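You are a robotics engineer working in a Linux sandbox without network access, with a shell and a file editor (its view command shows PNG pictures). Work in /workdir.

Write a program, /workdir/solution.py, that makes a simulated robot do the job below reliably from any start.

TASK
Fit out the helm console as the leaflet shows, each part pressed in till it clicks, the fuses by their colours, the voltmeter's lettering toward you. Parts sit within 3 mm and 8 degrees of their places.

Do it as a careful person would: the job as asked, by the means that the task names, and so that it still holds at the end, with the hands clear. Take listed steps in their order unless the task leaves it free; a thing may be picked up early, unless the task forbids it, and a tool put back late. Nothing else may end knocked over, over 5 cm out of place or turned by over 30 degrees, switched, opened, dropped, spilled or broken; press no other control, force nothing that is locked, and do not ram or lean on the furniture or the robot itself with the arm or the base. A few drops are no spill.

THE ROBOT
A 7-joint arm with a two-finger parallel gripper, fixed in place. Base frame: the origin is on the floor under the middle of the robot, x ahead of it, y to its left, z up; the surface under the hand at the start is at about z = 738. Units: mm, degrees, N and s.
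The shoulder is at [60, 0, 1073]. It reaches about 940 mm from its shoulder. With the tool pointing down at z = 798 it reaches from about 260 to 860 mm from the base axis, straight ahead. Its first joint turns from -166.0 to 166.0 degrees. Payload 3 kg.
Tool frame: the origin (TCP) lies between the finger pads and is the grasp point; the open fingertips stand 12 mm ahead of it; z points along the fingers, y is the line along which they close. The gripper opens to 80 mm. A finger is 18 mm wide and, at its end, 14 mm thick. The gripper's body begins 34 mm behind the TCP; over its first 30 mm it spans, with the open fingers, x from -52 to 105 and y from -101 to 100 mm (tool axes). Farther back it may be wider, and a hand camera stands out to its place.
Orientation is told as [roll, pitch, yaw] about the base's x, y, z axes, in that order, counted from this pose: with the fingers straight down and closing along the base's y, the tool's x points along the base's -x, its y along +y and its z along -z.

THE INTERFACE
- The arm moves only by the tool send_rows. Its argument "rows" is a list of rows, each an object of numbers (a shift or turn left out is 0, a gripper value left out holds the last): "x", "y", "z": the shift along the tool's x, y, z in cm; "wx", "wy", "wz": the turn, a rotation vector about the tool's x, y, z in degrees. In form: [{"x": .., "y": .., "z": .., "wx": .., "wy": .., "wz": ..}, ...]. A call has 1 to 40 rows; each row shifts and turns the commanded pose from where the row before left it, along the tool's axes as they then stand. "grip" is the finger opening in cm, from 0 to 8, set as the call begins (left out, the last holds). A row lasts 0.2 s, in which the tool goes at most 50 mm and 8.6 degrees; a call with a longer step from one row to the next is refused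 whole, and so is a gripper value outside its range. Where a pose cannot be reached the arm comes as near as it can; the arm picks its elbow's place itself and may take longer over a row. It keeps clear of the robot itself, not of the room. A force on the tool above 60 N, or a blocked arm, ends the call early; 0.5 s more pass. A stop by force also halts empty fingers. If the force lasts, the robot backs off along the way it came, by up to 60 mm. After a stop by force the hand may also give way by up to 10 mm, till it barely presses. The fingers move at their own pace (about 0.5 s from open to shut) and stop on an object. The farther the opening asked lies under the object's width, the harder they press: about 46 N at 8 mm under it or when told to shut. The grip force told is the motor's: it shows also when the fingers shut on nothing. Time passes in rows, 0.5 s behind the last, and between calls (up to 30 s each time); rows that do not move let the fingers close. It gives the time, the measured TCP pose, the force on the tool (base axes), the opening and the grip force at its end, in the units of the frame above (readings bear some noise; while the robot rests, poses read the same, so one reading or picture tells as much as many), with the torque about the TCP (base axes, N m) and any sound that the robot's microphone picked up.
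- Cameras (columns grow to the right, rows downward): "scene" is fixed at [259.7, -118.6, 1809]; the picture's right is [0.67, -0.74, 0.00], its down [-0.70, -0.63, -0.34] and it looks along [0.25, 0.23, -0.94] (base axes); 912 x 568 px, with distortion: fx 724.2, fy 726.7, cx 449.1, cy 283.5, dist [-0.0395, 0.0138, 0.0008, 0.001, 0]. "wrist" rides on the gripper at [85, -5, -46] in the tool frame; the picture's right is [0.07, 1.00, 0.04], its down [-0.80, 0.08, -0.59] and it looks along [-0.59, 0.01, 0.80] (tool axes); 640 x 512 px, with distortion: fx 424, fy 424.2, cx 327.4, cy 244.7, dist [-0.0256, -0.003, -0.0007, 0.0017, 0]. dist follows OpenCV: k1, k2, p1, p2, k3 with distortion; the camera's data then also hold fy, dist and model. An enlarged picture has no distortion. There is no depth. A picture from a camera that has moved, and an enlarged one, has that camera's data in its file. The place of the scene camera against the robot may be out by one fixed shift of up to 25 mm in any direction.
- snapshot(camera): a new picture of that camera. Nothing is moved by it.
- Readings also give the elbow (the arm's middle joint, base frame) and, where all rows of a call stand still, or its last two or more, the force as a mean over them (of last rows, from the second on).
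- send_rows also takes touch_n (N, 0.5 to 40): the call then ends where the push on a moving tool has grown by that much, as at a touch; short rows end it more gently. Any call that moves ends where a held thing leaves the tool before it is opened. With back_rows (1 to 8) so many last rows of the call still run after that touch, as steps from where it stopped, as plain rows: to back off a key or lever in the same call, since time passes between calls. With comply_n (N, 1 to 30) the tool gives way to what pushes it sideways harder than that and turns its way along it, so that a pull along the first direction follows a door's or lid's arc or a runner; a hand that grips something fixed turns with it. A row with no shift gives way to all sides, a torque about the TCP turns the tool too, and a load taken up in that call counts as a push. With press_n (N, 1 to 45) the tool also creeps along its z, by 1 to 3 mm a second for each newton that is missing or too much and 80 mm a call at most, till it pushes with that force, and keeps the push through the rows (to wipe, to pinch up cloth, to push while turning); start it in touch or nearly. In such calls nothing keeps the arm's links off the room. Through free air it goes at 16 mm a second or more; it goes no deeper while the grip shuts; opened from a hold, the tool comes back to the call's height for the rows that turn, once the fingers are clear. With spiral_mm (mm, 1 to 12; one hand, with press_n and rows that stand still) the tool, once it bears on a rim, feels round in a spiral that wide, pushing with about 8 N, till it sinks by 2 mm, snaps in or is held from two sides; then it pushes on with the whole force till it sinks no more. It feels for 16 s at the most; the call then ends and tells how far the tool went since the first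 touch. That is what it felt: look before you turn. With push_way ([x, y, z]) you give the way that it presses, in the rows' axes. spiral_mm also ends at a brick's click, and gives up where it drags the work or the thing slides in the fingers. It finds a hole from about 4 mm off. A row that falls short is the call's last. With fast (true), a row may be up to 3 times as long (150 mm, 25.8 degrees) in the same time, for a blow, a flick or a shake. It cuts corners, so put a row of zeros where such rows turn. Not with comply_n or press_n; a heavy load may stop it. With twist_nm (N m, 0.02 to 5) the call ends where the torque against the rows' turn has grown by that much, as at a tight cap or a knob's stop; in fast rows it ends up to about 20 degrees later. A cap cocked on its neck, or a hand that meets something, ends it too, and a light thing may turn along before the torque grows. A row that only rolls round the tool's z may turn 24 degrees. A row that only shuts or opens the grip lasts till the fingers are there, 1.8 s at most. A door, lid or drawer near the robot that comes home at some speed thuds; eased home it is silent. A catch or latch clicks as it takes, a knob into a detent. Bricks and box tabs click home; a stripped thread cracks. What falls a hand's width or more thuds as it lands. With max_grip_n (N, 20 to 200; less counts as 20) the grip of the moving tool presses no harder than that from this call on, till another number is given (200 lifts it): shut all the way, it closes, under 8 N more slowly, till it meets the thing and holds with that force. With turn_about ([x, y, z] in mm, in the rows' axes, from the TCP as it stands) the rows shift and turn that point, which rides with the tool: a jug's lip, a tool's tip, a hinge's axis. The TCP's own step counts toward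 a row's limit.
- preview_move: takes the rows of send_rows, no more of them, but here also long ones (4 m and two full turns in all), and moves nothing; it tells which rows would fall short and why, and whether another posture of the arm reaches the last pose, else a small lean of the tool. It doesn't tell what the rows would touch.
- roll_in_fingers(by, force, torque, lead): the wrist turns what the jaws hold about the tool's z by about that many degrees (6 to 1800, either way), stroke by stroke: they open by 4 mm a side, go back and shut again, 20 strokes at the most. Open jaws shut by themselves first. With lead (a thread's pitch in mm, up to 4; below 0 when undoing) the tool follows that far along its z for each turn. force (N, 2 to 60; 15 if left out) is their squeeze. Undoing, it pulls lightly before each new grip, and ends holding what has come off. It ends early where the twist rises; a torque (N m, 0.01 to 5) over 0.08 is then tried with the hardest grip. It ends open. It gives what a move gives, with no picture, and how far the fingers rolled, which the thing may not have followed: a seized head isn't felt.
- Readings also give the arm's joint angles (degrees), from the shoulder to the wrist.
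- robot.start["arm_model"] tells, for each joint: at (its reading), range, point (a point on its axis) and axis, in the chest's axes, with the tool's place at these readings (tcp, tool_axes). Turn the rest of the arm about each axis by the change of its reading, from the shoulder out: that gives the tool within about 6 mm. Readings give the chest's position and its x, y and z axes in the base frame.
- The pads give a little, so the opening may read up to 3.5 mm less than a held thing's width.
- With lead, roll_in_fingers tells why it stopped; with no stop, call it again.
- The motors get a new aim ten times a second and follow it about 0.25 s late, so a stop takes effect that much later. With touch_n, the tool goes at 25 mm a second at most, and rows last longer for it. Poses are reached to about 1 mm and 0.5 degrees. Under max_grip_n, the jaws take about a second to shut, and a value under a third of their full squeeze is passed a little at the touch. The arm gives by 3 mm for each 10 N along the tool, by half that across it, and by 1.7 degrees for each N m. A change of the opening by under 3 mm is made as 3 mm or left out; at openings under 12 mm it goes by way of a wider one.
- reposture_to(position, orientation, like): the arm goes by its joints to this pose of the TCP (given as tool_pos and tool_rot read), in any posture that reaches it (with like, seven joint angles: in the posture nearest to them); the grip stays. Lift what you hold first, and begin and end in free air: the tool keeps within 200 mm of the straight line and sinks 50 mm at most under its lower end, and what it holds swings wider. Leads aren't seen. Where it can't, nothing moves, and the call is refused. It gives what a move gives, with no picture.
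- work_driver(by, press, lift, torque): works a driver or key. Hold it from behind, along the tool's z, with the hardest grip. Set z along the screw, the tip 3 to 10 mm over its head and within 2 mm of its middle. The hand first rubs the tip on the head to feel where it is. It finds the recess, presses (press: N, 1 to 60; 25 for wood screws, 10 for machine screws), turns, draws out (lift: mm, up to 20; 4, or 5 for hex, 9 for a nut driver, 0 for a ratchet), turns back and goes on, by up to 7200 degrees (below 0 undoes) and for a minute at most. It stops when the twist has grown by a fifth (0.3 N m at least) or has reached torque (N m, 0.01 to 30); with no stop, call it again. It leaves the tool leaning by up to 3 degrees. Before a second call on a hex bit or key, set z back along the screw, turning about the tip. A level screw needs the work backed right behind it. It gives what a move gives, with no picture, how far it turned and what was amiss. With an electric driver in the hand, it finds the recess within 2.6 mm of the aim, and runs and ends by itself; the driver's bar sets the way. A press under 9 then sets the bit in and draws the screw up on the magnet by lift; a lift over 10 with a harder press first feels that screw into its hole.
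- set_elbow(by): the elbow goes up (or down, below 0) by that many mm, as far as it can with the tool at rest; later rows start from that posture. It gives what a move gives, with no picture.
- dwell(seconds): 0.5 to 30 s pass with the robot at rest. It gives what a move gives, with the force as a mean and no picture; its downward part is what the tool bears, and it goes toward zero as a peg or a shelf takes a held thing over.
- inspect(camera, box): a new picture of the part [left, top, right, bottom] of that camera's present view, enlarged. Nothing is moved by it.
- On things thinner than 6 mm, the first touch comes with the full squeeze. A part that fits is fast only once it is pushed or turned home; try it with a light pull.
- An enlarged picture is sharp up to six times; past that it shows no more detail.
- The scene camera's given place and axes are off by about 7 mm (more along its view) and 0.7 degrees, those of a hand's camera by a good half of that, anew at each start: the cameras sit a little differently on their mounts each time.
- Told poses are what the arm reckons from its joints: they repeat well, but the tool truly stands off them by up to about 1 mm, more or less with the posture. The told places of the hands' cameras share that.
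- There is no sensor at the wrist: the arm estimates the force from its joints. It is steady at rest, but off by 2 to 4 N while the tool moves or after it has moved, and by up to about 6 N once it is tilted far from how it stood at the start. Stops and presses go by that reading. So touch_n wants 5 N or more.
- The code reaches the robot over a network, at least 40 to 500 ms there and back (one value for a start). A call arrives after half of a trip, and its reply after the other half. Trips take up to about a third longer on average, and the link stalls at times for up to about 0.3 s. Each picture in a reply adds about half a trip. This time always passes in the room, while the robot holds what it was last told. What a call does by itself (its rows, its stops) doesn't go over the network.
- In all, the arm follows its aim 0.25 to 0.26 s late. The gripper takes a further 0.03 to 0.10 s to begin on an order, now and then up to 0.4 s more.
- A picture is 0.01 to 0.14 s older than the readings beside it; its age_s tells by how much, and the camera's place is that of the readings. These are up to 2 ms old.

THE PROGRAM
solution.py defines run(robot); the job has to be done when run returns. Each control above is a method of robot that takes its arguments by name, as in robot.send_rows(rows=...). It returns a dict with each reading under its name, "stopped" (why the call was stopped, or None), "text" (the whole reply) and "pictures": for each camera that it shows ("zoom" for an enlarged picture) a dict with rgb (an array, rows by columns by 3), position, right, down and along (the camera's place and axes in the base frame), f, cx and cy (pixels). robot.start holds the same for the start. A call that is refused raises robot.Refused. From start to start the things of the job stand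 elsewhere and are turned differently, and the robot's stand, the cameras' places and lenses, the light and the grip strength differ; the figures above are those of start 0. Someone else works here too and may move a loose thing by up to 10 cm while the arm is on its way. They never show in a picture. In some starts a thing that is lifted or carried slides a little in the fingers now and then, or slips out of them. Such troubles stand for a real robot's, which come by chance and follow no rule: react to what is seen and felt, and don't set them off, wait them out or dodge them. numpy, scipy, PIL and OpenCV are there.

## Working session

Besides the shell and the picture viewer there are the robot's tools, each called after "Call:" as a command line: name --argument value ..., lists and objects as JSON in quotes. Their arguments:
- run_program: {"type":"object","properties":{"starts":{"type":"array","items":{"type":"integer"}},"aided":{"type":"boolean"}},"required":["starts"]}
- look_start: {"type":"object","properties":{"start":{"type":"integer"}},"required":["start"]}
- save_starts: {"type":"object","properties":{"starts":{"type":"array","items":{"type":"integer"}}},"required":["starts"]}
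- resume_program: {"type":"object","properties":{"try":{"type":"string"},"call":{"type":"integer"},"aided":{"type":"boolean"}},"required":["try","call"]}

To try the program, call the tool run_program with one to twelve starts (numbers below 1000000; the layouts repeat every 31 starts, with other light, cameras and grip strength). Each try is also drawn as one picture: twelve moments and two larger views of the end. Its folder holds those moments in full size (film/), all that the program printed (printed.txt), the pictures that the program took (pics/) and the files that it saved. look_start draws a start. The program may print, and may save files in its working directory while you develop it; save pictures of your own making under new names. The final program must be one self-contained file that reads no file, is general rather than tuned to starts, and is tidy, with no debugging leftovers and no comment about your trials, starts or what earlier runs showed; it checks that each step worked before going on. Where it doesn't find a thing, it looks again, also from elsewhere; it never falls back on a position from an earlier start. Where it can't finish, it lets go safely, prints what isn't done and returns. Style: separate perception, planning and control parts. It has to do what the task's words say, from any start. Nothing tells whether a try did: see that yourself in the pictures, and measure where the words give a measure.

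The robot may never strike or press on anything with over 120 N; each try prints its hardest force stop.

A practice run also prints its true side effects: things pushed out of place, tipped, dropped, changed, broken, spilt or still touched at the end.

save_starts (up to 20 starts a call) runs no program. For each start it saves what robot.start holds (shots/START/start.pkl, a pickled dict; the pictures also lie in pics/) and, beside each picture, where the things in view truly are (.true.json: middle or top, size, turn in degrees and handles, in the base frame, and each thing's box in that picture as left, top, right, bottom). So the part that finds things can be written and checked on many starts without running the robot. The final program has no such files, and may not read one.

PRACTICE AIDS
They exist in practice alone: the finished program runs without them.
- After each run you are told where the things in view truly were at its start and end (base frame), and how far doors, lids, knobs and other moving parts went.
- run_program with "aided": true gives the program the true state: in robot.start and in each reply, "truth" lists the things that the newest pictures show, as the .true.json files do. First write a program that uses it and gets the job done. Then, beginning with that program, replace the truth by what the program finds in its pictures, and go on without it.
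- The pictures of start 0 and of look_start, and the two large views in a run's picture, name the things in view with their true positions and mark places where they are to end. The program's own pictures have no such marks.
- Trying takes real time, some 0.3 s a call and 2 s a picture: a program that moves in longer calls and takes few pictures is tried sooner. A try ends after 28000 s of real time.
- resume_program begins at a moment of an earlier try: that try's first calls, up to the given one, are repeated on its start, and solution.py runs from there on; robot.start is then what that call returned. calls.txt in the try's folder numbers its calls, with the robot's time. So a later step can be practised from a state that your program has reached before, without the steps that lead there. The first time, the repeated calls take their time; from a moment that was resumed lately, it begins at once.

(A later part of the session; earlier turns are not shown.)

```bash
cd /workdir && cat src/e_planning.py src/f_grasps.py
```

```text
from d_things import *  # BUILD-DROP


# ======================================================================================
# Planning: the robot's body, what is in its way, and its postures
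# ======================================================================================

TOOL_DOWN = pose_of(np.diag([-1.0, 1.0, -1.0]))
FINGERTIP, FULL_GAP = 12.0, 80.0
PAD = np.array([(-9, -6), (9, -6), (9, FINGERTIP), (-9, FINGERTIP)])     # its corners' x and z


def skin(front, back, spacing):
    """Points on the front and the sides of a body between two rectangles."""
    sizes = [np.linalg.norm(d) for d in (back[1] - back[0], back[3] - back[0], back[0] - front[0])]
    u, v, w = np.meshgrid(*(np.linspace(0, 1, int(s / spacing) + 2) for s in sizes))
    outer = (u % 1 == 0) | (v % 1 == 0) | (w == 0)
    u, v, w = u[outer, None], v[outer, None], w[outer, None]
    ends = [r[0] + u * (r[1] - r[0]) + v * (r[3] - r[0]) for r in (front, back)]
    return ends[0] + w * (ends[1] - ends[0])


def finger_ends(gap):
    return [(rectangle(18, 14, FINGERTIP, (0, side * (gap / 2 + 7))),
             rectangle(21, 26, -34, (0, side * (gap / 2 + 13)))) for side in (-1, 1)]


@functools.lru_cache(maxsize=None)
def finger_points(gap):
    return np.vstack([skin(*ends, 5) for ends in finger_ends(gap)])


def finger_shape(gap):
    """The fingers as they hide things from the hand's camera."""
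    fingers = [np.vstack(ends) for ends in finger_ends(gap)]
    return Shape([f + 1.2 * np.sign(f - f.mean(0)) for f in fingers])


HAND_POINTS = np.vstack([
    skin(rectangle(39, 196, -34), rectangle(63, 206, -92), 11),
    skin(rectangle(21, 36, -44.5, (-41.5, 0)), rectangle(21, 36, -81, (-41.5, 0)), 9),
    apply(shift(84.3, 0, -55.3) @ turn(Y, -34),
          skin(rectangle(25, 25, 0), rectangle(25, 25, -25), 7))])


class Obstacles:
    """Boxes above a table."""

    def __init__(self, table_z, boxes):
        self.table_z = table_z
        self.backs = np.array([inverse(pose) for pose, _ in boxes]).reshape(-1, 4, 4)
        self.halves = np.array([half for _, half in boxes]).reshape(-1, 3)

    def _distances(self, points, which):
        backs = self.backs[which]
        local = points @ backs[:, :3, :3].transpose(0, 2, 1) + backs[:, None, :3, 3]
        beyond = np.abs(local) - self.halves[which, None]
        return np.linalg.norm(np.maximum(beyond, 0), axis=2) + np.minimum(beyond.max(2), 0)

    def gap(self, points, radii=0.0, cap=30.0):
        """The least distance of points or balls from the boxes, up to cap."""
        middle = points.mean(0, keepdims=True)
        span = np.max(np.linalg.norm(points - middle, axis=1) + radii)
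        near = self._distances(middle, slice(None))[:, 0] < span + cap
        return (self._distances(points, near) - radii).min(initial=cap)

    def hand_gap(self, tool, opening):
        """The hand's distance from the boxes; only the fingers may touch the table."""
        body, fingers = apply(tool, HAND_POINTS), apply(tool, finger_points(round(opening)))
        if min(body[:, 2].min() - 1, fingers[:, 2].min() + 0.5) < self.table_z:
            return -1.0
        return min(self.gap(fingers), self.gap(body))

    @classmethod
    def of(cls, bench, without=None, also=()):
        """All that stands on the bench and around it."""
        fixed = [(bench.shape, bench.console), (bench.feet, bench.console)]
        things = [(t.shape, t.pose) for t in (*bench.loose, *bench.fitted, *also) if t is not without]
        return cls(bench.table_z, bench.room.boxes + [
            box_around(solid, pose) for shape, pose in fixed + things for solid in shape.solids])


class ArmModel:
    """The arm's kinematics and springiness, and balls that cover its links."""

    JOINT_GIVE = np.array([0.45] * 4 + [1.7] * 3) * 1e-6      # radians per N mm
    TOOL_GIVE = np.array([0.17, 0.17, 0.32])                  # mm per N

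    def __init__(self, start):
        model = start['arm_model']
        chest = pose_of(np.array(start['chest axes']).T, start['chest position'])
        self.zero = np.array(model['at'])
        self.low, self.high = np.array(model['range']).T
        self.points = apply(chest, model['point'])
        self.axes = unit(model['axis']) @ chest[:3, :3].T
        self.tool = reading_pose(start)
        self.shoulder = self.points[0]
        self.crosses = np.cross(np.eye(3), self.axes[:, None])
        (_, shoulder, upper, elbow, wrist, _, flange), axes = self.points, self.axes
        balls = [(2, shoulder + k * (upper - shoulder), 70) for k in (0.6, 1.0)]
        balls += [(2, elbow + k * axes[3], 68) for k in (-55, 55)]
        balls += [(3, wrist - k * axes[4], 64) for k in (384, 310, 235)]
        balls += [(4, wrist - back * axes[4] + out * axes[5], radius) for back, out, radius
                  in ((190, 45, 55), (130, 80, 42), (65, 85, 44), (0, 75, 57), (0, 0, 57))]
        balls += [(5, flange - k * axes[6], 53) for k in (75, 110, 145)]
        balls += [(6, apply(self.tool, at), radius) for at, radius
                  in (((0, 0, -135), 47), ((-43, -43, -122), 28), ((0, 85, -110), 22))]
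        self.links, self.centres, self.radii = (np.array(column) for column in zip(*balls))

    def frames(self, joints):
        """The links' motions since the start, for rows of joint angles: (rows, 7, 4, 4)."""
        a = np.radians(np.atleast_2d(joints) - self.zero)[..., None, None]
        frames = np.tile(np.eye(4), a.shape)
        frames[..., :3, :3] += (np.sin(a) * self.crosses
                                + (1 - np.cos(a)) * (self.crosses @ self.crosses))
        frames[..., :3, 3] = self.points - (frames[..., :3, :3] @ self.points[..., None])[..., 0]
        for k in range(1, 7):
            frames[:, k] = frames[:, k - 1] @ frames[:, k]
        return frames

    def tool_poses(self, joints):
        return self.frames(joints)[:, 6] @ self.tool

    def balls(self, joints):
        frames = self.frames(joints)[:, self.links]
        return (frames[..., :3, :3] @ self.centres[..., None])[..., 0] + frames[..., :3, 3]

    def effects(self, frames):
        """The tool's shift and turn for a radian of each joint: (rows, 7, 6)."""
        axes = (frames[..., :3, :3] @ self.axes[..., None])[..., 0]
        points = (frames[..., :3, :3] @ self.points[..., None])[..., 0] + frames[..., :3, 3]
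        return np.dstack([np.cross(axes, (frames[:, 6:] @ self.tool)[..., :3, 3] - points), axes])

    def give(self, joints, way):
        """How the tool shifts and turns for each newton that pushes it along a way."""
        frames = self.frames(joints)
        effects, axes = self.effects(frames)[0], (frames[0, 6] @ self.tool)[:3, :3]
        six = (effects[:, :3] @ way * self.JOINT_GIVE) @ effects
        return np.hstack([six[:3] + axes @ (way @ axes * self.TOOL_GIVE), np.degrees(six[3:])])

    def solve(self, tool, seeds):
        """Joint angles near each seed that give a tool pose; only valid rows are returned."""
        joints = np.array(seeds, float, ndmin=2)
        ease = np.array([1, 1, 0.05, 1, 1, 1, 4])
        for _ in range(30):
            frames = self.frames(joints)
            now = frames[:, 6] @ self.tool
            spin = Rotation.from_matrix(tool[:3, :3] @ now[:, :3, :3].transpose(0, 2, 1))
            error = np.hstack([(tool[:3, 3] - now[:, :3, 3]) / 300, spin.as_rotvec()])
            reached = np.linalg.norm(error, axis=1) < 1e-3
            if reached.all():
                break
            effect = self.effects(frames) / (300, 300, 300, 1, 1, 1)
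            eased = effect * ease[:, None]
            step = np.degrees(eased @ np.linalg.solve(
                effect.transpose(0, 2, 1) @ eased + 1e-3 * np.eye(6), error[..., None]))[..., 0]
            joints += step / np.maximum(1, np.abs(step[:, :6]).max(1, keepdims=True) / 20)
            joints[:, 3] = np.maximum(joints[:, 3], 33)         # short of the stretched elbow
        joints = (joints - self.low + 10) % 360 + self.low - 10
        return joints[reached & np.all((joints > self.low + 4) & (joints < self.high - 4), axis=1)]

    def strain(self, joints):
        """How awkward postures are: near their limits, stretched or twisted."""
        joints = np.atleast_2d(joints)
        room = np.minimum(joints - self.low, self.high - joints)
        return (np.sum(np.maximum(0, 1 - room / 18) ** 2, axis=1) * 3
                + np.maximum(0, (60 - joints[:, 3]) / 18) ** 2
                + (joints[:, 2] / 50) ** 2 + (joints[:, 4] / 110) ** 4)

    def postures(self, tool):
        """The elbow-up postures for a tool pose, easiest first."""
        bearing = heading(apply(tool, (0, 0, -200)) - self.shoulder)
        joints = self.solve(tool, [(bearing - 0.8 * swivel, 30, swivel, 105, roll, 45, -45)
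                                   for swivel in (0, -25, 25, -50, 50) for roll in (-40, 40)])
        joints = joints[(joints[:, 1] > -35) & (np.abs(joints[:, 2]) < 70)
                        & (np.abs(joints[:, 4]) < 140)]
        return joints[np.argsort(self.strain(joints))]


def reading_pose(reading):
    spin = Rotation.from_euler('xyz', reading['tool_rot'], degrees=True).as_matrix()
    return pose_of(spin, reading['tool_pos']) @ TOOL_DOWN


class Motion:
    """Finds postures and routes that keep the arm off the obstacles."""

    ARM_MARGIN = 10

    def __init__(self, model, obstacles):
        self.model, self.obstacles = model, obstacles

    def arm_is_clear(self, joints):
        centres, radii = self.model.balls(joints)[0], self.model.radii
        forearm = self.model.links > 3
        from_column = np.linalg.norm((centres - self.model.shoulder)[:, :2], axis=1) - radii
        return (self.obstacles.gap(centres, radii) > self.ARM_MARGIN
                and np.min(centres[:, 2] - radii) > self.obstacles.table_z + self.ARM_MARGIN
                and from_column[forearm].min() > 130)

    def follow(self, joints, tool):
        """The posture that a short straight move to a tool pose leads to, or None."""
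        found = self.model.solve(tool, joints)
        if len(found) and np.abs(found[0] - joints).max() < 50 and self.arm_is_clear(found[0]):
            return found[0]
        return None

    def posture(self, tool, offset=(0, 0, 0)):
        """A clear posture at an offset from a tool pose, from which the arm can go on to it.

        Gives the posture and its strain, or None.
        """
        for joints in self.model.postures(tool):
            if self.arm_is_clear(joints):
                above = self.follow(joints, shift(offset) @ tool)
                if above is not None:
                    return above, self.model.strain([joints, above]).max()
        return None

    def leg_is_clear(self, start, end, opening, load):
        steps = np.linspace(start, end, int(np.abs(end - start).max() / 2.5) + 3)
        hand = np.vstack([HAND_POINTS[::3], finger_points(round(opening))[::5], load])
        gaps = []
        for joints, tool in zip(steps, self.model.tool_poses(steps)):
            points = apply(tool, hand)
            arm = self.obstacles.gap(self.model.balls(joints)[0], self.model.radii)
            gaps.append(min(self.obstacles.gap(points), arm + 8,
                            points[:, 2].min() - self.obstacles.table_z))
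        return min(gaps) >= min(16, gaps[0] - 0.5, max(gaps[-1] - 0.5, 1))

    def route(self, start, goal, opening, load=np.zeros((0, 3))):
        """Postures to pass through on the way to the goal, or None; load is in tool axes."""
        def raised(joints, height):
            tool = self.model.tool_poses(joints)[0]
            outward = (tool[:3, 3] - self.model.shoulder) * (1, 1, 0)
            back = unit(outward) * height * np.clip((np.linalg.norm(outward) - 500) / 400, 0, 0.7)
            for offset in (height * Z - back, height * Z):
                found = self.follow(joints, shift(offset) @ tool)
                if found is not None and self.leg_is_clear(joints, found, opening, load):
                    return found
            return joints

        ups, downs = [start], [goal]
        for _ in range(8):
            middle = (ups[-1] + downs[-1]) / 2
            folded = np.array([middle[0], 0, 0, 110, 0, 70, middle[6]])
            roomy = self.obstacles.hand_gap(self.model.tool_poses(folded)[0], opening) > 20
            for via in [[]] + [[folded]] * int(len(ups) > 3 and roomy and self.arm_is_clear(folded)):
                stops = [ups[-1], *via, downs[-1]]
                if all(self.leg_is_clear(a, b, opening, load) for a, b in zip(stops, stops[1:])):
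                    return self.shortened(ups + via + downs[::-1], opening, load)
            ups.append(raised(ups[-1], 45))
            downs.append(raised(downs[-1], 45))
        return None

    def shortened(self, stops, opening, load):
        route, at = [], 0
        while at < len(stops) - 1:
            at = next(k for k in range(len(stops) - 1, at, -1) if k == at + 1
                      or self.leg_is_clear(stops[at], stops[k], opening, load))
            route.append(stops[at])
        return route

    def viewpoints(self, camera, target, distance, lean=Z, spin=0.0):
        """Postures from which the hand's camera faces a target, best first.

        The camera is wanted in the direction lean from the target, and turned by spin from the
        arm's own plane.
        """
        bearing = heading(target - self.model.shoulder)
        options = []
        for tilt, side, yaw in itertools.product((0, 10, 20, 30, 42), (0, -50, 50), (0, -35, 35)):
            way = apply(turn(apply(turn(Z, bearing + side), Y), -tilt), unit(lean))
            right = unit(np.cross(way, apply(turn(Z, bearing + spin + yaw), X)))
            eye = pose_of(np.column_stack([right, np.cross(right, way), -way]),
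                          target + distance * way)
            if tilt or not side:
                options.append((tilt + abs(side) / 12 + abs(yaw) / 4, eye @ inverse(camera)))
        for _, tool in sorted(options, key=lambda option: option[0]):
            found = self.obstacles.hand_gap(tool, FULL_GAP) > 20 and self.posture(tool)
            if found and found[1] < 2:
                yield found[0]
from e_planning import *  # BUILD-DROP


# ======================================================================================
# Planning: grasps, and carrying a part to its seat or to a better place
# ======================================================================================

LEANS = (0, 10, 20, 28, 34, 40, 45, 49, 52, 55, 58)
PICK_HOVER, PLACE_HOVER = 65, 60


@dataclass(eq=False)
class Grasp:
    tool: np.ndarray        # the tool's pose in the part's frame
    width: float
    cost: float
    on_table: bool          # the part is so thin that the fingertips have to feel for the table


@dataclass(eq=False)
class Stop:
    """One end of a carry: the part's pose there, and the posture from which the hand goes in."""
    pose: np.ndarray
    posture: np.ndarray
    opening: float
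    cost: float
    proud: float = 0.0      # how far above that pose the hand has to let go


@dataclass(eq=False)
class Carry:
    thing: Thing
    grasp: Grasp
    pick: Stop
    place: Stop
    to_seat: bool


def way_out(tool):
    """The direction from which the hand comes to a part: between the vertical and its own axis."""
    return unit(Z - tool[:3, 2])


def lean_cost(lean):
    return abs(lean) / 50 + (lean / 55) ** 2


def held_face(kind, axis, solid):
    """The points of what the fingers hold, its width, and how low and high they may reach."""
    shape = kind.shape
    if solid is None:
        foot = shape.points[shape.points[:, 2] < shape.low[2] + 0.1]
        return foot * (1, 1, 0) + shape.middle * Z, np.ptp(shape.points[:, 2]), -np.inf, np.inf
    face = shape.solids[solid]
    width, level = np.ptp(face[:, axis]), face[:, 2].mean()
    wider = [s[:, 2] for s in shape.solids if np.ptp(s[:, axis]) > width + 2]
    return (face, width, max((z.max() + 1 for z in wider if z.mean() < level), default=-np.inf),
            min((z.min() - 1 for z in wider if z.mean() > level), default=np.inf))


def grasps(kind, up, height, to_fit):
    """The ways to take a part whose origin lies at a height above its support, best first.

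    up: the vertical in the part's frame; to_fit: whether its lower end has to stay free.
    """
    thin = np.ptp(kind.shape.points @ up) < 8
    spins = range(0, 180, 15) if not kind.spins and abs(up[2]) > 0.9 else [0]
    found = []
    for rank, (axis, solid) in enumerate(kind.holds):
        face, width, floor, ceiling = held_face(kind, axis, solid)
        if abs(up[axis]) > 0.2 or (to_fit and solid is None):
            continue
        floor = max(floor, kind.finger_floor) if to_fit else floor
        middle, closing = (face.min(0) + face.max(0)) / 2, np.eye(3)[axis]
        pads = np.array([(x, 0, z) for x in (-9, 9) for z in (-12, FINGERTIP)])
        for side, lean in itertools.product((1, -1), {*LEANS, *np.negative(LEANS)}):
            along = apply(turn(closing, lean), unit(closing * up[axis] - up))
            axes = np.column_stack([np.cross(side * closing, along), side * closing, along])
            lowest = min(np.min(finger_points(round(width) + 8) @ axes.T @ up) - (0 if thin else 2),
                         np.min(HAND_POINTS @ axes.T @ up) - (1.1 if thin else 3.5))
            levels = pads @ axes[2]
            limits = [(up, -height - lowest), (Z, floor - levels.min()), (-Z, levels.max() - ceiling)]
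            for aside in (0, -6, 6) if abs(lean) <= 20 and not to_fit else (0,):
                place = middle - 3 * along + aside * axes[:, 0]
                for normal, least in limits * 3:
                    slide = normal - closing * normal[axis]
                    place = place + slide * max(0, least - normal @ place) / max(slide @ slide, 0.1)
                outline = cv2.convexHull(((face - place) @ axes[:, ::2]).astype(np.float32))
                area = cv2.intersectConvexConvex(outline, PAD.astype(np.float32))[0]
                share = area / min(cv2.contourArea(outline), 200)
                if share > 0.25 and all(normal @ place > least - 0.1 for normal, least in limits):
                    cost = (lean_cost(lean) + 2 * max(0, 0.8 - share) + 0.1 * rank + abs(aside) / 8
                            + (solid is None) * (2 if thin else 0.5))
                    found += [Grasp(turn(Z, spin) @ pose_of(axes, place), width, cost, thin)
                              for spin in spins]
    return sorted(found, key=lambda grasp: grasp.cost)


class CarryPlanner:
    """Plans the next carry of one part: to its seat if it can be, else to a better place."""

    def __init__(self, model, bench, thing, seat, also=()):
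        self.bench, self.thing, self.seat, self.kind = bench, thing, seat, thing.kind
        self.obstacles = Obstacles.of(bench, thing, also)
        self.motion = Motion(model, self.obstacles)
        self.seated = {}

    def grasps_at(self, pose, to_fit, holder=None):
        support = apply(holder.pose, holder.shape.points)[:, 2].max() if holder else self.bench.table_z
        return grasps(self.kind, pose[2, :3], pose[2, 3] - support, to_fit)

    def on_table(self, pose, grasp):
        """The stop for taking the part from a pose on the table, or leaving it there; or None."""
        tool = pose @ grasp.tool
        for spare in (12, 7):
            opening, gap = grasp.width + spare, np.inf
            for back in np.linspace(0, PICK_HOVER, 6):
                gap = min(gap, self.obstacles.hand_gap(shift(back * way_out(tool)) @ tool, opening))
                if gap < 1.5:
                    break
            if gap > 5 or (gap > 1.5 and spare == 7):
                found = self.motion.posture(tool, PICK_HOVER * way_out(tool))
                return found and Stop(pose, found[0], opening, found[1] + max(0, 10 - gap) / 4)
        return None

    def at_seat(self, grasp):
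        """The stop for fitting the part in a grasp, or None."""
        if grasp not in self.seated:
            stops, opening = [], grasp.width + 6
            for twin in self.kind.twins():
                pose = self.bench.console @ shift(self.seat.place) @ twin
                for proud in np.linspace(0, 0.6 * self.kind.entry, 9):
                    tool = shift(0, 0, proud) @ pose @ grasp.tool
                    if all(self.obstacles.hand_gap(shift(0, 0, up) @ tool, opening) > margin
                           for up, margin in ((0, 0.6 if grasp.on_table else 1), (12, 2))):
                        found = self.motion.posture(tool, (PLACE_HOVER - proud) * Z)
                        if found:
                            cost = (found[1] + 0.5 * (proud > 0) + 2 * proud / self.kind.entry
                                    + lean_cost(angle_between(tool[:3, 2], -Z)))
                            stops.append(Stop(pose, found[0], opening, cost, proud))
                        break
            self.seated[grasp] = min(stops, key=lambda stop: stop.cost, default=None)
        return self.seated[grasp]

    def straight_to_seat(self, pose, options, limit):
        """The best carry from a pose to the seat with one of some grasps, if under a cost."""
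        best = None
        for grasp in options:
            pick = grasp.cost < limit and self.on_table(pose, grasp)
            place = pick and grasp.cost + pick.cost < limit and self.at_seat(grasp)
            if place and grasp.cost + pick.cost + place.cost < limit:
                best = Carry(self.thing, grasp, pick, place, True)
                limit = grasp.cost + pick.cost + place.cost - 0.25
        return best

    def free_spots(self):
        """Places on the table with room around them, within easy reach, best first."""
        room, spots = self.bench.room, []
        for x, y in itertools.product(*(np.arange(a + 60, b - 60, 25)
                                        for a, b in zip(room.low, room.high))):
            spot = apply(self.bench.table, (x, y, 0))
            space = self.obstacles.gap(spot[None] + 2 * Z, cap=140) - self.kind.shape.radius
            reach = np.linalg.norm((spot - self.motion.model.shoulder)[:2])
            if space > 15 and 330 < reach < 680:
                detour = np.linalg.norm(spot - self.thing.middle)
                spots.append((0.2 * abs(reach - 480) + 0.06 * detour - space, spot))
        chosen = []
        for _, spot in sorted(spots, key=lambda s: s[0]):
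            if all(np.linalg.norm(spot - other) > 60 for other in chosen):
                chosen.append(spot)
        return chosen[:10]

    def picks(self):
        """The grasps in which the part can be lifted from where it lies, with their stops."""
        options = self.grasps_at(self.thing.pose, False, self.thing.holder)
        return ((grasp, stop) for grasp in options if (stop := self.on_table(self.thing.pose, grasp)))

    def to_better_place(self):
        """A carry that leaves the part where, and lying how, it is easier to fit."""
        kind, picks, options = self.kind, list(self.picks()), []
        open_table = Obstacles(0, [])
        for rest in kind.rests if kind.stands else kind.rests[1:]:
            onward = grasps(kind, rest[2, :3], rest[2, 3], True)
            onward = list(itertools.islice(filter(self.at_seat, onward), 6))
            toll = min((g.cost + self.at_seat(g).cost for g in onward), default=20)
            for twin, (grasp, pick) in itertools.product((0, 180)[:kind.spins or 2], picks):
                lying = rest @ turn(Z, twin)
                tool = lying @ grasp.tool
                if abs(tool[2, 1]) < 0.2 and open_table.hand_gap(tool, grasp.width + 8) > 0:
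                    cost = grasp.cost + pick.cost + toll + lean_cost(angle_between(tool[:3, 2], -Z))
                    options.append((cost, grasp, pick, lying, onward, toll))
        spots = self.free_spots()
        for slack in (1, 4):
            for _, grasp, pick, lying, onward, toll in sorted(options, key=lambda o: o[0])[:12]:
                for spot, yaw in itertools.product(spots, range(0, 360, 20)):
                    pose = shift(spot) @ turn(Z, yaw) @ lying
                    place = self.on_table(pose, grasp)
                    if place and place.cost < slack and (
                            not onward or self.straight_to_seat(pose, onward, toll + slack)):
                        return Carry(self.thing, grasp, pick, place, False)
        return None

    def plan(self):
        options = self.grasps_at(self.thing.pose, True, self.thing.holder)
        direct = self.straight_to_seat(self.thing.pose, options, np.inf)
        if direct and direct.pick.cost < 2.5:
            return direct
        staged = self.to_better_place()
        return staged if staged and not (direct and direct.pick.cost < staged.pick.cost + 1) else direct
```

```bash
cd /workdir && cat src/g_arm.py src/h_job.py
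```

```text
from e_planning import *  # BUILD-DROP


# ======================================================================================
# Control: the arm and its camera
# ======================================================================================

STEP = 5


class Setback(Exception):
    """A step did not work; the job looks again and tries anew."""


class Arm:
    """The robot's controls, in terms of poses."""

    def __init__(self, robot):
        self.robot = robot
        self.model = ArmModel(robot.start)
        self.clicks = 0
        self.held, self.held_gap = None, 0.0        # the held part's pose is in tool axes
        self._read(robot.start)
        self.aim = self.pose                        # the commanded pose
        self.lens = View(robot.start['pictures']['wrist'])
        self.told_camera = inverse(self.pose) @ self.lens.told
        self.mount = np.eye(4)

    def _read(self, reply):
        self.reply, self.pose = reply, reading_pose(reply)
        self.joints, self.gap = np.array(reply['joint angles']), reply['finger_gap']
        self.force = np.array(reply['force'])
        self.clicks += any(sound in str(reply.get('heard')) for sound in ('click', 'snap'))
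        return reply

    def move(self, target, stride=20, **options):
        """Moves the commanded pose straight to a target; tells whether it got there."""
        six, (distance, angle) = difference(self.aim, target), apart(self.aim, target)
        count = int(np.clip(np.ceil(max(distance / stride, angle / 6)), 1, 40))
        rows = []
        for k in range(count):
            axes = nudged(self.aim, six * k / count)[:3, :3]
            row = np.hstack([six[:3] @ axes / 10, six[3:] @ axes]) / count
            rows.append(dict(zip(('x', 'y', 'z', 'wx', 'wy', 'wz'), row.tolist())))
        stopped = self._read(self.robot.send_rows(rows=rows, **options))['stopped']
        if not stopped:
            self.aim = target
        elif "row's line" in stopped:
            got = difference(self.aim, self.pose)[:3] @ unit(six[:3])
            self.aim = nudged(self.aim, six * got / max(distance, 0.1))
        else:
            self.aim = self.pose
        return not stopped

    def rise(self, height, stride=20, **options):
        return self.move(shift(0, 0, height) @ self.aim, stride, **options)

    def grip(self, gap, force=200):
        self._read(self.robot.send_rows(rows=[{'z': 0}] * 2, max_grip_n=force,
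                                        grip=float(np.clip(gap, 0, FULL_GAP)) / 10))

    def push(self, force, lowest):
        """Pushes straight down till something clicks, the force is reached or the tool is at a
        height, and eases off again; tells whether it clicked.

        The aim is led aside by as much as the arm will bend, so that the push stays straight.
        """
        clicks, start, give = self.clicks, self.aim, self.model.give(self.joints, Z)
        offset, bias = start[2, 3] - self.pose[2, 3], np.clip(self.force[2], -3, 3)

        def aim(load):
            return nudged(shift(0, 0, self.pose[2, 3] + offset - start[2, 3]) @ start, -load * give)

        load = 0.0
        while self.clicks == clicks and load < force and self.pose[2, 3] > lowest:
            load = min(force, max(load + 2, self.force[2] - bias + STEP))
            if not self.move(aim(load), 0.8):
                break
        self.move(aim(0), 1.5)
        return self.clicks > clicks

    def hold(self, thing):
        self.held, self.held_gap = thing, self.gap

    def holds(self):
        return self.held is not None and self.gap > max(0.7, self.held_gap - 2.5)

    def release(self, gap):
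        self.held = None
        self.grip(gap)

    def load(self):
        """Points of the held part, in tool axes."""
        if not self.held:
            return np.zeros((0, 3))
        low, high = self.held.shape.low, self.held.shape.high
        return apply(self.held.pose, skin(*(rectangle(*(high - low)[:2], z) for z in (low[2], high[2])), 15))

    def swing(self, goal):
        """Goes to a posture by the joints, in pieces that stay near a straight line."""
        poses = self.model.tool_poses(np.linspace(self.joints, goal, 9))
        path = poses[:, :3, 3]
        bulge = np.linalg.norm(path - np.linspace(path[0], path[-1], 9), axis=1).max()
        if bulge > 120 or path[:, 2].min() < min(path[0, 2], path[-1, 2]) - 30:
            self.swing((self.joints + goal) / 2)
            self.swing(goal)
        elif np.abs(goal - self.joints).max() > 0.3:
            angles = Rotation.from_matrix((poses[-1] @ TOOL_DOWN)[:3, :3]).as_euler('xyz', True)
            reply = self._read(self.robot.reposture_to(
                position=path[-1].tolist(), orientation=angles.tolist(), like=goal.tolist()))
            self.aim = self.pose if reply['stopped'] else poses[-1]
            if reply['stopped']:
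                raise Setback(f"the arm stopped on its way: {reply['stopped']}")

    @property
    def camera(self):
        """The hand camera's pose in tool axes."""
        return self.told_camera @ self.mount

    def look(self, at=None, radius=0, past_load=True):
        """A picture from the hand's camera: the whole, or enlarged about a point."""
        fingers = [(finger_shape(self.gap), self.pose)]
        if self.held and past_load:
            fingers.append((Shape([self.load() + 2 * unit(self.load() - self.held.middle)]), self.pose))
        if at is None:
            picture = self.robot.snapshot(camera='wrist')['pictures']['wrist']
            return View(picture, self.mount, fingers)
        self.lens.pose, size = self.pose @ self.camera, self.lens.size
        half = size / 2 * np.clip(2 * radius * self.lens.pixels_per_mm(at) / size[1], 1 / 6, 1)
        middle = np.clip(self.lens.project(at), half, size - half)
        box = np.hstack([middle - half, middle + half]).round().tolist()
        picture = self.robot.inspect(camera='wrist', box=box)['pictures']['zoom']
        return View(picture, self.mount, fingers)
from g_arm import *  # BUILD-DROP
from f_grasps import *  # BUILD-DROP


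# ======================================================================================
# Control: looking over the bench
# ======================================================================================

class Scout:
    """Carries the camera about, to measure the console and the room and to find the parts."""

    def __init__(self, arm):
        self.arm, self.bench, self.first_guess = arm, None, None

    def motion(self):
        return Motion(self.arm.model, Obstacles.of(self.bench) if self.bench else self.first_guess)

    def travel(self, posture):
        """Goes to a posture by a clear route; tells whether there was one."""
        route = self.motion().route(self.arm.joints, posture, self.arm.gap, self.arm.load())
        for stop in route or ():
            self.arm.swing(stop)
        return route is not None

    def look(self, eye, target, spin=0.0):
        """A picture of a target from as near a wanted place as the arm gets, or None."""
        postures = self.motion().viewpoints(self.arm.camera, target, np.linalg.norm(eye - target),
                                            eye - target, spin)
        return self.arm.look() if any(map(self.travel, itertools.islice(postures, 4))) else None

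    def stand_back(self, bearing, table_z):
        """Holds the hand high and near the robot, with the camera facing a bearing."""
        tool = (shift(self.arm.model.shoulder[:2], table_z + 430) @ turn(Z, bearing)
                @ shift(400, 0, 0) @ turn(Y, 12) @ TOOL_DOWN)
        for posture in self.arm.model.postures(tool)[:1]:
            self.arm.swing(posture)

    def seek_console(self):
        scene, shoulder = View(self.arm.robot.start['pictures']['scene']), self.arm.model.shoulder
        aim = heading(scene.on_level(scene.centre, ROUGH_TABLE_Z) - shoulder)
        self.stand_back(heading(self.arm.pose[:3, 3] - shoulder), ROUGH_TABLE_Z)
        for side in (0, 20, -20, 45):
            self.stand_back(aim + side, ROUGH_TABLE_Z)
            found = find_console(self.arm.look(), ROUGH_TABLE_Z)
            if found:
                return found
        raise Setback('the console was not found')

    def measure_bench(self):
        """Finds the console, calibrates the camera on it and measures the room."""
        console, scale = self.seek_console()
        self.first_guess = Obstacles(console[2, 3] - PANEL[2], [
            box_around(CONSOLE.points * scale, console),
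            box_around(block(700, 300, -PANEL[2], 220, (0, 340)), console)])

        def pictures(*wanted):
            views = [self.look(apply(console, eye), apply(console, target), spin)
                     for eye, target, spin in wanted]
            return [view for view in views if view]

        views = pictures(((0, -40, 400), (0, 0, 0), 0), ((-40, -40, 330), (0, 0, 0), -80),
                         ((-70, -70, 190), (-20, 0, 0), -35), ((70, -70, 190), (20, 0, 0), 35),
                         ((40, -40, 330), (0, 0, 0), 80))
        console, scale, self.arm.mount, agreement = calibrate(views, console, scale, self.arm.mount,
                                                              (8, 6, 4, 3, 2, 1, 1))
        if agreement < 0.5:
            raise Setback('the console could not be measured')
        views += pictures(((60, -120, 420), (380, 0, -40), 0), ((0, -120, 400), (0, 260, 20), 0),
                          ((-60, -120, 420), (-420, 0, -40), 0))
        self.bench = Bench(console, scale, views)

    def scan(self, point, height=400, aside=(0, 0)):
        """Looks down on a point of the table and takes note of what lies there."""
        target = np.array([*point[:2], self.bench.table_z])
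        view = self.look(target + (*aside, height), target)
        if view:
            self.bench.update(view, self.arm.look)

    def survey(self, enough=lambda: False, height=400, aside=(0, 0)):
        """Scans the table patch by patch, till enough has been found."""
        room, spacing = self.bench.room, 0.7 * height
        low, high = room.low + spacing / 2, room.high - (spacing / 2, 270)
        xs, ys = (np.linspace(a, b, round((b - a) / spacing) + 1) for a, b in zip(low, high))
        for column, x in enumerate(xs):
            for y in ys[::-1 if column % 2 else 1]:
                if not enough():
                    self.scan(apply(self.bench.table, (x, y, 0)), height, aside)


# ======================================================================================
# Control: taking, carrying and pressing in one part
# ======================================================================================

class Fitter:
    """Carries out the planner's carries, checking each step by eye and by feel."""

    def __init__(self, arm, scout):
        self.arm, self.scout, self.bench = arm, scout, scout.bench

    def go(self, posture):
        if not self.scout.travel(posture):
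            raise Setback('no clear way was found')

    def back_out(self):
        self.arm.move(shift(PICK_HOVER * way_out(self.arm.aim)) @ self.arm.aim)

    def take(self, carry, seat):
        arm, bench, thing, grasp = self.arm, self.bench, carry.thing, carry.grasp
        arm.grip(carry.pick.opening)
        self.go(carry.pick.posture)
        bench.update(arm.look(), arm.look)
        if thing not in bench.loose or not bench.confirm(thing, arm.look):
            raise Setback('the part is not where it was seen')
        stop = CarryPlanner(arm.model, bench, thing, seat).on_table(thing.pose, grasp)
        if not stop:
            raise Setback('there is no room for the hand')
        arm.grip(stop.opening)
        tool, pose = thing.pose @ grasp.tool, thing.pose
        near = shift(0, 0, 3 * grasp.on_table) @ tool
        if arm.move(shift(25 * way_out(tool)) @ near, 5, touch_n=8):
            arm.move(near, 3, touch_n=7)
        if apart(arm.pose, near)[0] > 2.5:
            self.back_out()
            raise Setback('the fingers met something')
        if not bench.confirm(thing, arm.look) or apart(thing.pose, pose)[0] > 3:
            self.back_out()
            raise Setback('the part has moved')
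        if grasp.on_table:
            arm.rise(-10, 1, touch_n=6)
            pose = shift(0, 0, arm.pose[2, 3] - tool[2, 3]) @ pose
        arm.grip(0, 22 if thing.kind.soft else 200)
        if not (-8 if thing.kind.soft else -4) < arm.gap - grasp.width < 1.5:
            arm.grip(stop.opening)
            self.back_out()
            raise Setback('the grasp missed')
        error = difference(np.eye(4), inverse(arm.pose) @ pose @ grasp.tool) * (1, 0, 1, 0, 1, 0)
        bench.loose.remove(thing)
        arm.hold(replace(thing, pose=twist(error) @ inverse(grasp.tool), holder=None))
        self.check_hold()
        arm.rise(10, 5)
        arm.move(shift(PICK_HOVER * way_out(tool)) @ tool)

    def check_hold(self):
        """Sees how the part lies in the fingers now."""
        arm, held = self.arm, self.arm.held
        if not arm.holds():
            raise Setback('the part slipped out of the fingers')
        view = arm.look(apply(arm.pose, held.middle), held.shape.radius + 3, past_load=False)
        pose, agreement = fit_in_hand(view, held.shape, arm.pose @ held.pose, arm.pose)
        if agreement > 0.4:
            held.pose = inverse(arm.pose) @ pose

    def set_down(self, carry):
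        arm, bench, held, pose = self.arm, self.bench, self.arm.held, carry.place.pose
        self.go(carry.place.posture)
        bench.update(arm.look(), arm.look)
        self.check_hold()
        tool = pose @ inverse(held.pose)
        arm.move(shift(0, 0, 10) @ tool)
        arm.move(shift(0, 0, -6) @ tool, 1.5, touch_n=6)
        bench.add(replace(held, pose=pose))
        arm.release(carry.place.opening)
        self.back_out()

    def sight_console(self):
        """The console's pose as the camera sees it from here, which cancels the arm's error."""
        view, bench = self.arm.look(), self.bench
        view.blockers += [(thing.shape, thing.pose) for thing in bench.fitted]
        pose, agreement = fit_pose(view, bench.shape, bench.console, (1, 1, 0.7, 0.1, 0.1, 0.2),
                                   (2.5, 1.5, 1, 0.7), count=1500, pivot=self.arm.pose[:3, 3])
        return pose if agreement > 0.4 else bench.console

    def insert(self, carry, seat):
        """Sets the held part into its seat; tells whether it clicked."""
        arm, bench, held, kind = self.arm, self.bench, self.arm.held, seat.kind
        self.go(carry.place.posture)
        home = self.sight_console() @ inverse(bench.console) @ carry.place.pose
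        self.check_hold()
        tool, clicks, proud = home @ inverse(held.pose), arm.clicks, carry.place.proud
        log('HOME', tool[:3, 3], 'entry', round(kind.entry, 1))
        arm.move(shift(0, 0, kind.entry + 8) @ tool)
        arm.move(shift(0, 0, proud - 1) @ tool, 1.5, touch_n=7)
        if arm.clicks == clicks:
            arm.push(15 if proud else 48, tool[2, 3] + proud - 2.5)
        bench.fitted.append(replace(held, pose=carry.place.pose))
        arm.release(carry.place.opening)
        self.back_out()
        arm.look(home[:3, 3], kind.shape.radius + 12)
        return arm.clicks > clicks

    def press(self, thing):
        """Presses a part home from straight above; tells whether it clicked.

        A part that cannot stand by itself is taken by its sides, which sets it upright; the
        others are pressed with the shut fingertips.
        """
        arm, bench, kind = self.arm, self.bench, thing.kind
        obstacles = Obstacles.of(bench, thing)
        motion, height = Motion(arm.model, obstacles), kind.shape.high[2]
        opening, level = (0, height) if kind.stands else (2 * kind.shape.high[1] + 22, 0.35 * height)
        tools = [thing.pose @ shift(0, 0, level + FINGERTIP) @ turn(Z, yaw) @ TOOL_DOWN
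                 for yaw in range(0, 360, 180 if opening else 90)]
        options = [(found[1] + np.abs(found[0] - arm.joints).max() / 200, found[0], tool)
                   for tool in tools if obstacles.hand_gap(tool, opening) > 2
                   and (found := motion.posture(tool, PLACE_HOVER * Z))]
        if not options:
            raise Setback('there is no room to press')
        _, posture, tool = min(options, key=lambda option: option[0])
        arm.grip(opening)
        self.go(posture)
        tool, clicks = self.sight_console() @ inverse(bench.console) @ tool, arm.clicks
        log('HOME', tool[:3, 3], 'entry', round(kind.entry, 1))
        arm.look(thing.middle, thing.shape.radius + 12)
        arm.move(shift(0, 0, kind.entry + height - level + 6) @ tool)
        if opening:
            arm.move(shift(0, 0, 0.85 * kind.entry) @ tool, 2, touch_n=7)
            arm.grip(0, 20)
            arm.grip(0)
        arm.move(shift(0, 0, -2) @ tool, 1.5, touch_n=7)
        if arm.clicks == clicks:
            arm.push(52, tool[2, 3] - 3)
        if opening:
            arm.grip(opening)
        self.back_out()
        arm.look(thing.middle, thing.shape.radius + 12)
        return arm.clicks > clicks


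class Job:
    def __init__(self, robot):
        self.arm = Arm(robot)
        self.scout = Scout(self.arm)
        self.bench = self.fitter = None
        self.done = []

    def prepare(self):
        self.scout.measure_bench()
        self.scout.survey()
        self.bench, self.fitter = self.scout.bench, Fitter(self.arm, self.scout)

    def attempt(self, seat):
        arm, bench, fitter = self.arm, self.bench, self.fitter
        carries = (CarryPlanner(arm.model, bench, t, seat).plan() for t in bench.parts_for(seat))
        carry = next(filter(None, carries), None)
        if not carry:
            print('no plan', seat)
            return
        try:
            fitter.take(carry, seat)
            if carry.to_seat:
                if not fitter.insert(carry, seat):
                    fitter.press(bench.fitted[-1])
                self.done.append(seat)
            else:
                fitter.set_down(carry)
        except Setback as setback:
            print(seat, setback)
            arm.release(60)
            self.scout.scan(carry.thing.middle)

    def work(self):
        for step in self.bench.steps:
            for seat in step:
                for _ in range(3):
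                    if seat not in self.done:
                        self.attempt(seat)


def run(robot):
    job = Job(robot)
    job.prepare()
    job.work()
```

```bash
cd /workdir && for f in dev/build.py dev/trace.py dev/rs dev/lg dev/ck.py dev/load.py dev/t18.py dev/mont.py; do echo "--- $f"; cat $f; done; ls; ls shots | head -50; ls runs* 2>/dev/null | head -50
```

```text
--- dev/build.py
import sys,glob,re
def build(files,out='/workdir/solution.py'):
    t=''
    for f in files:
        s=''.join(l for l in open(f) if 'BUILD-DROP' not in l)
        t+=('\n\n' if t else '')+s.strip('\n')+'\n'
    open(out,'w').write(t)
if __name__=='__main__':
    build([f for k in sys.argv[1] for f in glob.glob(f'/workdir/src/{k}_*.py')]+sys.argv[2:])
--- dev/trace.py
import time as _time, pickle as _pickle
np.set_printoptions(suppress=True, precision=1, linewidth=170)
_LOG = open('log.txt', 'w')
_STATE = {'pic': 0, 'call': 0}
def log(*a):
    print(f"[{_STATE['call']}]", *a, file=_LOG, flush=True)
class _Robot:
    def __init__(self, robot):
        self._r, self.start, self.Refused = robot, robot.start, robot.Refused
    def __getattr__(self, name):
        def call(**k):
            r = getattr(self._r, name)(**k)
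            _STATE['call'] += 1
            if 'tool_pos' in r:
                extra = {a: b for a, b in r.items() if a not in self.start and a != 'truth' and 'mean' not in a and 'joints allow' not in a and 'stopped in' not in a and 'so far' not in a}
                log('   ', name[:4], {a: round(b, 2) for a, b in k.items() if a in ('touch_n', 'press_n', 'spiral_mm', 'grip', 'comply_n')} or '', np.array(r['tool_pos']), 'F', np.array(r['force']), 'gap', r['finger_gap'], (r['stopped'] or '').split(';')[0].replace('the force on the tool changed by as much as was asked', 'touch'), extra or '')
            return r
        return call
def _wrap(owner, name, after=None, before=None):
    f = owner[name] if isinstance(owner, dict) else getattr(owner, name)
    def g(*a, **k):
        if before: before(*a, **k)
        t = _time.process_time()
        r = f(*a, **k)
        _STATE['dt'] = round(_time.process_time() - t, 1)
        if after: after(r, *a, **k)
        return r
    owner.__setitem__(name, g) if isinstance(owner, dict) else setattr(owner, name, g)
def _overlay(view, shape, poses, tag):
    im = view.rgb.copy()
    for pose, col in zip(poses, ((255, 0, 255), (0, 255, 0))):
        p = apply(pose, shape.edge_points(*shape.seen_edges(apply(inverse(pose), view.eye), 1500 if shape.radius > 100 else 400))[0])
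        for u in view.project(p[view.shows(p)]): cv2.circle(im, (u * 8).round().astype(int), 9, col, -1, cv2.LINE_AA, 3)
    cv2.putText(im, f"{_STATE['call']} {tag}", (5, 28), 0, 1, (255, 255, 0), 2)
    cv2.imwrite(f"dbg_{_STATE['call']:04d}_{tag.split()[0]}.jpg", im[..., ::-1])
def _lean(T): return round(angle_between(T[:3, 2], -Z))
def _plan(r, p):
    log('PLAN', p.seat, apply(inverse(p.bench.console), p.thing.middle), 'up', p.thing.pose[2, :3], r and (r.to_seat, 'w', round(r.grasp.width), 'lean', _lean(r.pick.pose @ r.grasp.tool), _lean(r.place.pose @ r.grasp.tool), 'cost', np.array([r.grasp.cost, r.pick.cost, r.place.cost]), 'proud', round(float(r.place.proud), 1)), _STATE['dt'], 's')
_wrap(CarryPlanner, 'plan', _plan)
def _inhand(r, view, shape, pose, tool):
    log('INHAND', difference(np.eye(4), inverse(tool) @ r[0] @ inverse(pose) @ tool), 'origin', r[0][:3, 3] - pose[:3, 3], round(r[1], 2)); _overlay(view, shape, (pose, r[0]), 'hand %.2f' % r[1])
_wrap(globals(), 'fit_in_hand', _inhand)
_wrap(Fitter, 'sight_console', lambda r, f: log('CONSOLE', apply(r @ inverse(f.bench.console), f.arm.pose[:3, 3]) - f.arm.pose[:3, 3]))
_wrap(Bench, 'confirm', lambda r, b, t, e: log('CONFIRM', t.kind.name, r, difference(_STATE['p'], t.pose)), lambda b, t, e: _STATE.update(p=t.pose))
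_wrap(Bench, 'add', lambda r, b, t: log('ADD', t.colour, t.kind and t.kind.name, apply(inverse(b.console), t.middle), round(t.score, 2), t.shape.high * 2 if not t.kind else t.pose[2, :3]))
for _n in ('take', 'set_down', 'insert', 'press'):
    _wrap(Fitter, _n, lambda r, *a, n=_n: log('END', n, r), lambda *a, n=_n: log('BEGIN', n))
_wrap(Setback, '__init__', lambda r, s, *a: log('SETBACK', *a))
import sys as _sys, types as _types
_home = Job.__module__
_sol = _sys.modules['sol'] = _types.ModuleType('sol')
for _k, _v in list(globals().items()):
    if isinstance(_v, type) and _v.__module__ == _home:
        _v.__module__ = 'sol'; setattr(_sol, _k, _v)
def checkpoint(job, *extra):
    robot, job.arm.robot, lens, reply = job.arm.robot, None, job.arm.lens, job.arm.reply
    job.arm.reply = None; lens.rgb = lens.smooth = None
    _pickle.dump((job, *extra), open(f"ck{_STATE['call']:04d}.pkl", 'wb'))
    job.arm.robot, job.arm.reply = robot, reply
_wrap(Job, 'attempt', None, lambda job, *a: (_STATE.update(job=job), checkpoint(job)))
_wrap(Fitter, 'insert', None, lambda f, *a: checkpoint(_STATE['job'], *a))
def restore(robot, path):
    job, *extra = _pickle.load(open(path, 'rb'))
    _STATE.update(call=int(path[-8:-4]), job=job)
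    job.arm.robot = _Robot(robot)
    if 'tool_pos' in robot.start: job.arm._read(robot.start)
    if not hasattr(job.arm, 'aim'): job.arm.aim = job.arm.pose
    return job, *extra
_run = run
def run(robot):
    _run(_Robot(robot))
    log('cpu', _time.process_time())
--- dev/rs
#!/bin/bash
# rs run call : build a solution that resumes the job from a checkpoint
f=$(ls /workdir/runs/$1*/ck$(printf %04d $2).pkl)
cat > /tmp/exp.py <<EOT
def run(robot):
    job, *extra = restore(robot, '$f')
    job.work()
    log('cpu', _time.process_time())
EOT
cd /workdir; python3 dev/build.py abcdefghi dev/trace.py /tmp/exp.py
--- dev/lg
#!/bin/bash
# lg run from to : log lines between call numbers
awk -v a=${2:-0} -v b=${3:-99999} '{n=substr($1,2,length($1)-2)+0; if(n>=a&&n<=b)print}' /workdir/runs/$1*/log.txt | sed 's/  */ /g; s/\[ /[/g; s/ \]/]/g; s/stopped in row/@/; s/array//g' | cut -c1-${W:-200}
--- dev/ck.py
from load import *
import h_job, types
from h_job import *
sys.modules['sol']=h_job
def ck(run,call):
    return pickle.load(open(glob.glob(f'/workdir/runs/{run}*/ck{call:04d}.pkl')[0],'rb'))
lean=lambda T: round(angle_between(T[:3,2],-Z))
--- dev/load.py
import sys; sys.path.insert(0,'/workdir/src')
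import glob,json,pickle,time,re
from g_arm import *
from d_things import *
from PIL import Image
from mont import mont
np.set_printoptions(suppress=True,precision=2,linewidth=170)
def load_pic(f):
    d=json.load(open(f[:-4]+'.json')); d['rgb']=np.array(Image.open(f).convert('RGB')); return d
def load_run(r):
    console,scale,mount,cam=pickle.load(open(r+'/cal.pkl','rb'))
    out=[]
    for f in sorted(glob.glob(r+'/pics/*.png')):
        if 'scene' in f: continue
        v=View(load_pic(f),mount); v.blockers=[(finger_shape(80),v.told@inverse(cam))]; v.name=f.split('/')[-1][:-4]; out.append(v)
    return console,scale,[v for v in out if 'wrist' in v.name],[v for v in out if 'zoom' in v.name]
RUNS=sorted(glob.glob('/workdir/runs/009_*')+glob.glob('/workdir/runs/010_*'))
def draw(im,view,shape,pose,col=(0,255,0),n=500):
    p,_=shape.edge_points(*shape.seen_edges(apply(inverse(pose),view.eye),n)); p=apply(pose,p)
    for u in view.project(p[view.shows(p)]): cv2.circle(im,(u*8).round().astype(int),6,col,-1,cv2.LINE_AA,3)
    return im
--- dev/t18.py
from load import *
from f_grasps import *
lean=lambda T: round(angle_between(T[:3,2],-Z))
for r in [x for x in RUNS[1:] if len(sys.argv)<2 or any(x.endswith('start'+a) for a in sys.argv[1:])]:
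    b=pickle.load(open(r+'/bench.pkl','rb')); m=ArmModel(pickle.load(open('../shots/%s/start.pkl'%r.split('start')[1],'rb'))); o=[]; t0=time.time()
    for st in b.steps:
        for seat in st:
            P=b.parts_for(seat)
            if not P: continue
            th=P[0]; s=seat.kind.name[:3]+':'
            for k in range(3):
                c=CarryPlanner(m,b,th,seat).plan()
                if not c: s+='NONE%s'%apply(inverse(b.console),th.middle)[:2].round(); break
                s+='%d>%d'%(lean(c.pick.pose@c.grasp.tool),lean(c.place.pose@c.grasp.tool))
                if c.to_seat: s+=('p%.0f'%c.place.proud if c.place.proud else '')+'(%.1f,%.1f)'%(c.pick.cost,c.place.cost); break
                s+=','; th.pose=c.place.pose; th.holder=None
            b.loose.remove(th); th.pose=b.console@shift(seat.place); b.fitted.append(th); o.append(s)
    print(r[-7:],round(time.time()-t0),' '.join(o),flush=True)
--- dev/mont.py
import sys
from PIL import Image
def mont(fs,cols=2,w=912,out='/tmp/m.png'):
    ims=[Image.open(f).convert('RGB') if isinstance(f,str) else Image.fromarray(f) for f in fs]
    ims=[i.resize((w,int(i.height*w/i.width)),Image.LANCZOS) for i in ims]
    h=max(i.height for i in ims); rows=(len(ims)+cols-1)//cols
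    W=Image.new('RGB',(w*cols,h*rows))
    for k,i in enumerate(ims): W.paste(i,((k%cols)*w,(k//cols)*h))
    W.save(out)
if __name__=='__main__': mont(sys.argv[3:],int(sys.argv[1]),int(sys.argv[2]))
dev
pics
runs
shots
solution.py
src
start0
0
1
10
11
12
13
14
15
16
17
18
19
2
20
21
22
23
24
25
26
27
28
29
3
30
31
32
4
5
6
62
7
8
9
003_start0
004_start0
005_start0
006_start0
006_start1
008_start32
009_start0
010_start11
010_start13
010_start16
010_start18
010_start21
010_start23
010_start26
010_start3
011_start0
012_start0
013_start0
014_start3
015_start3
016_start3
017_start3
018_start3
019_start3
```

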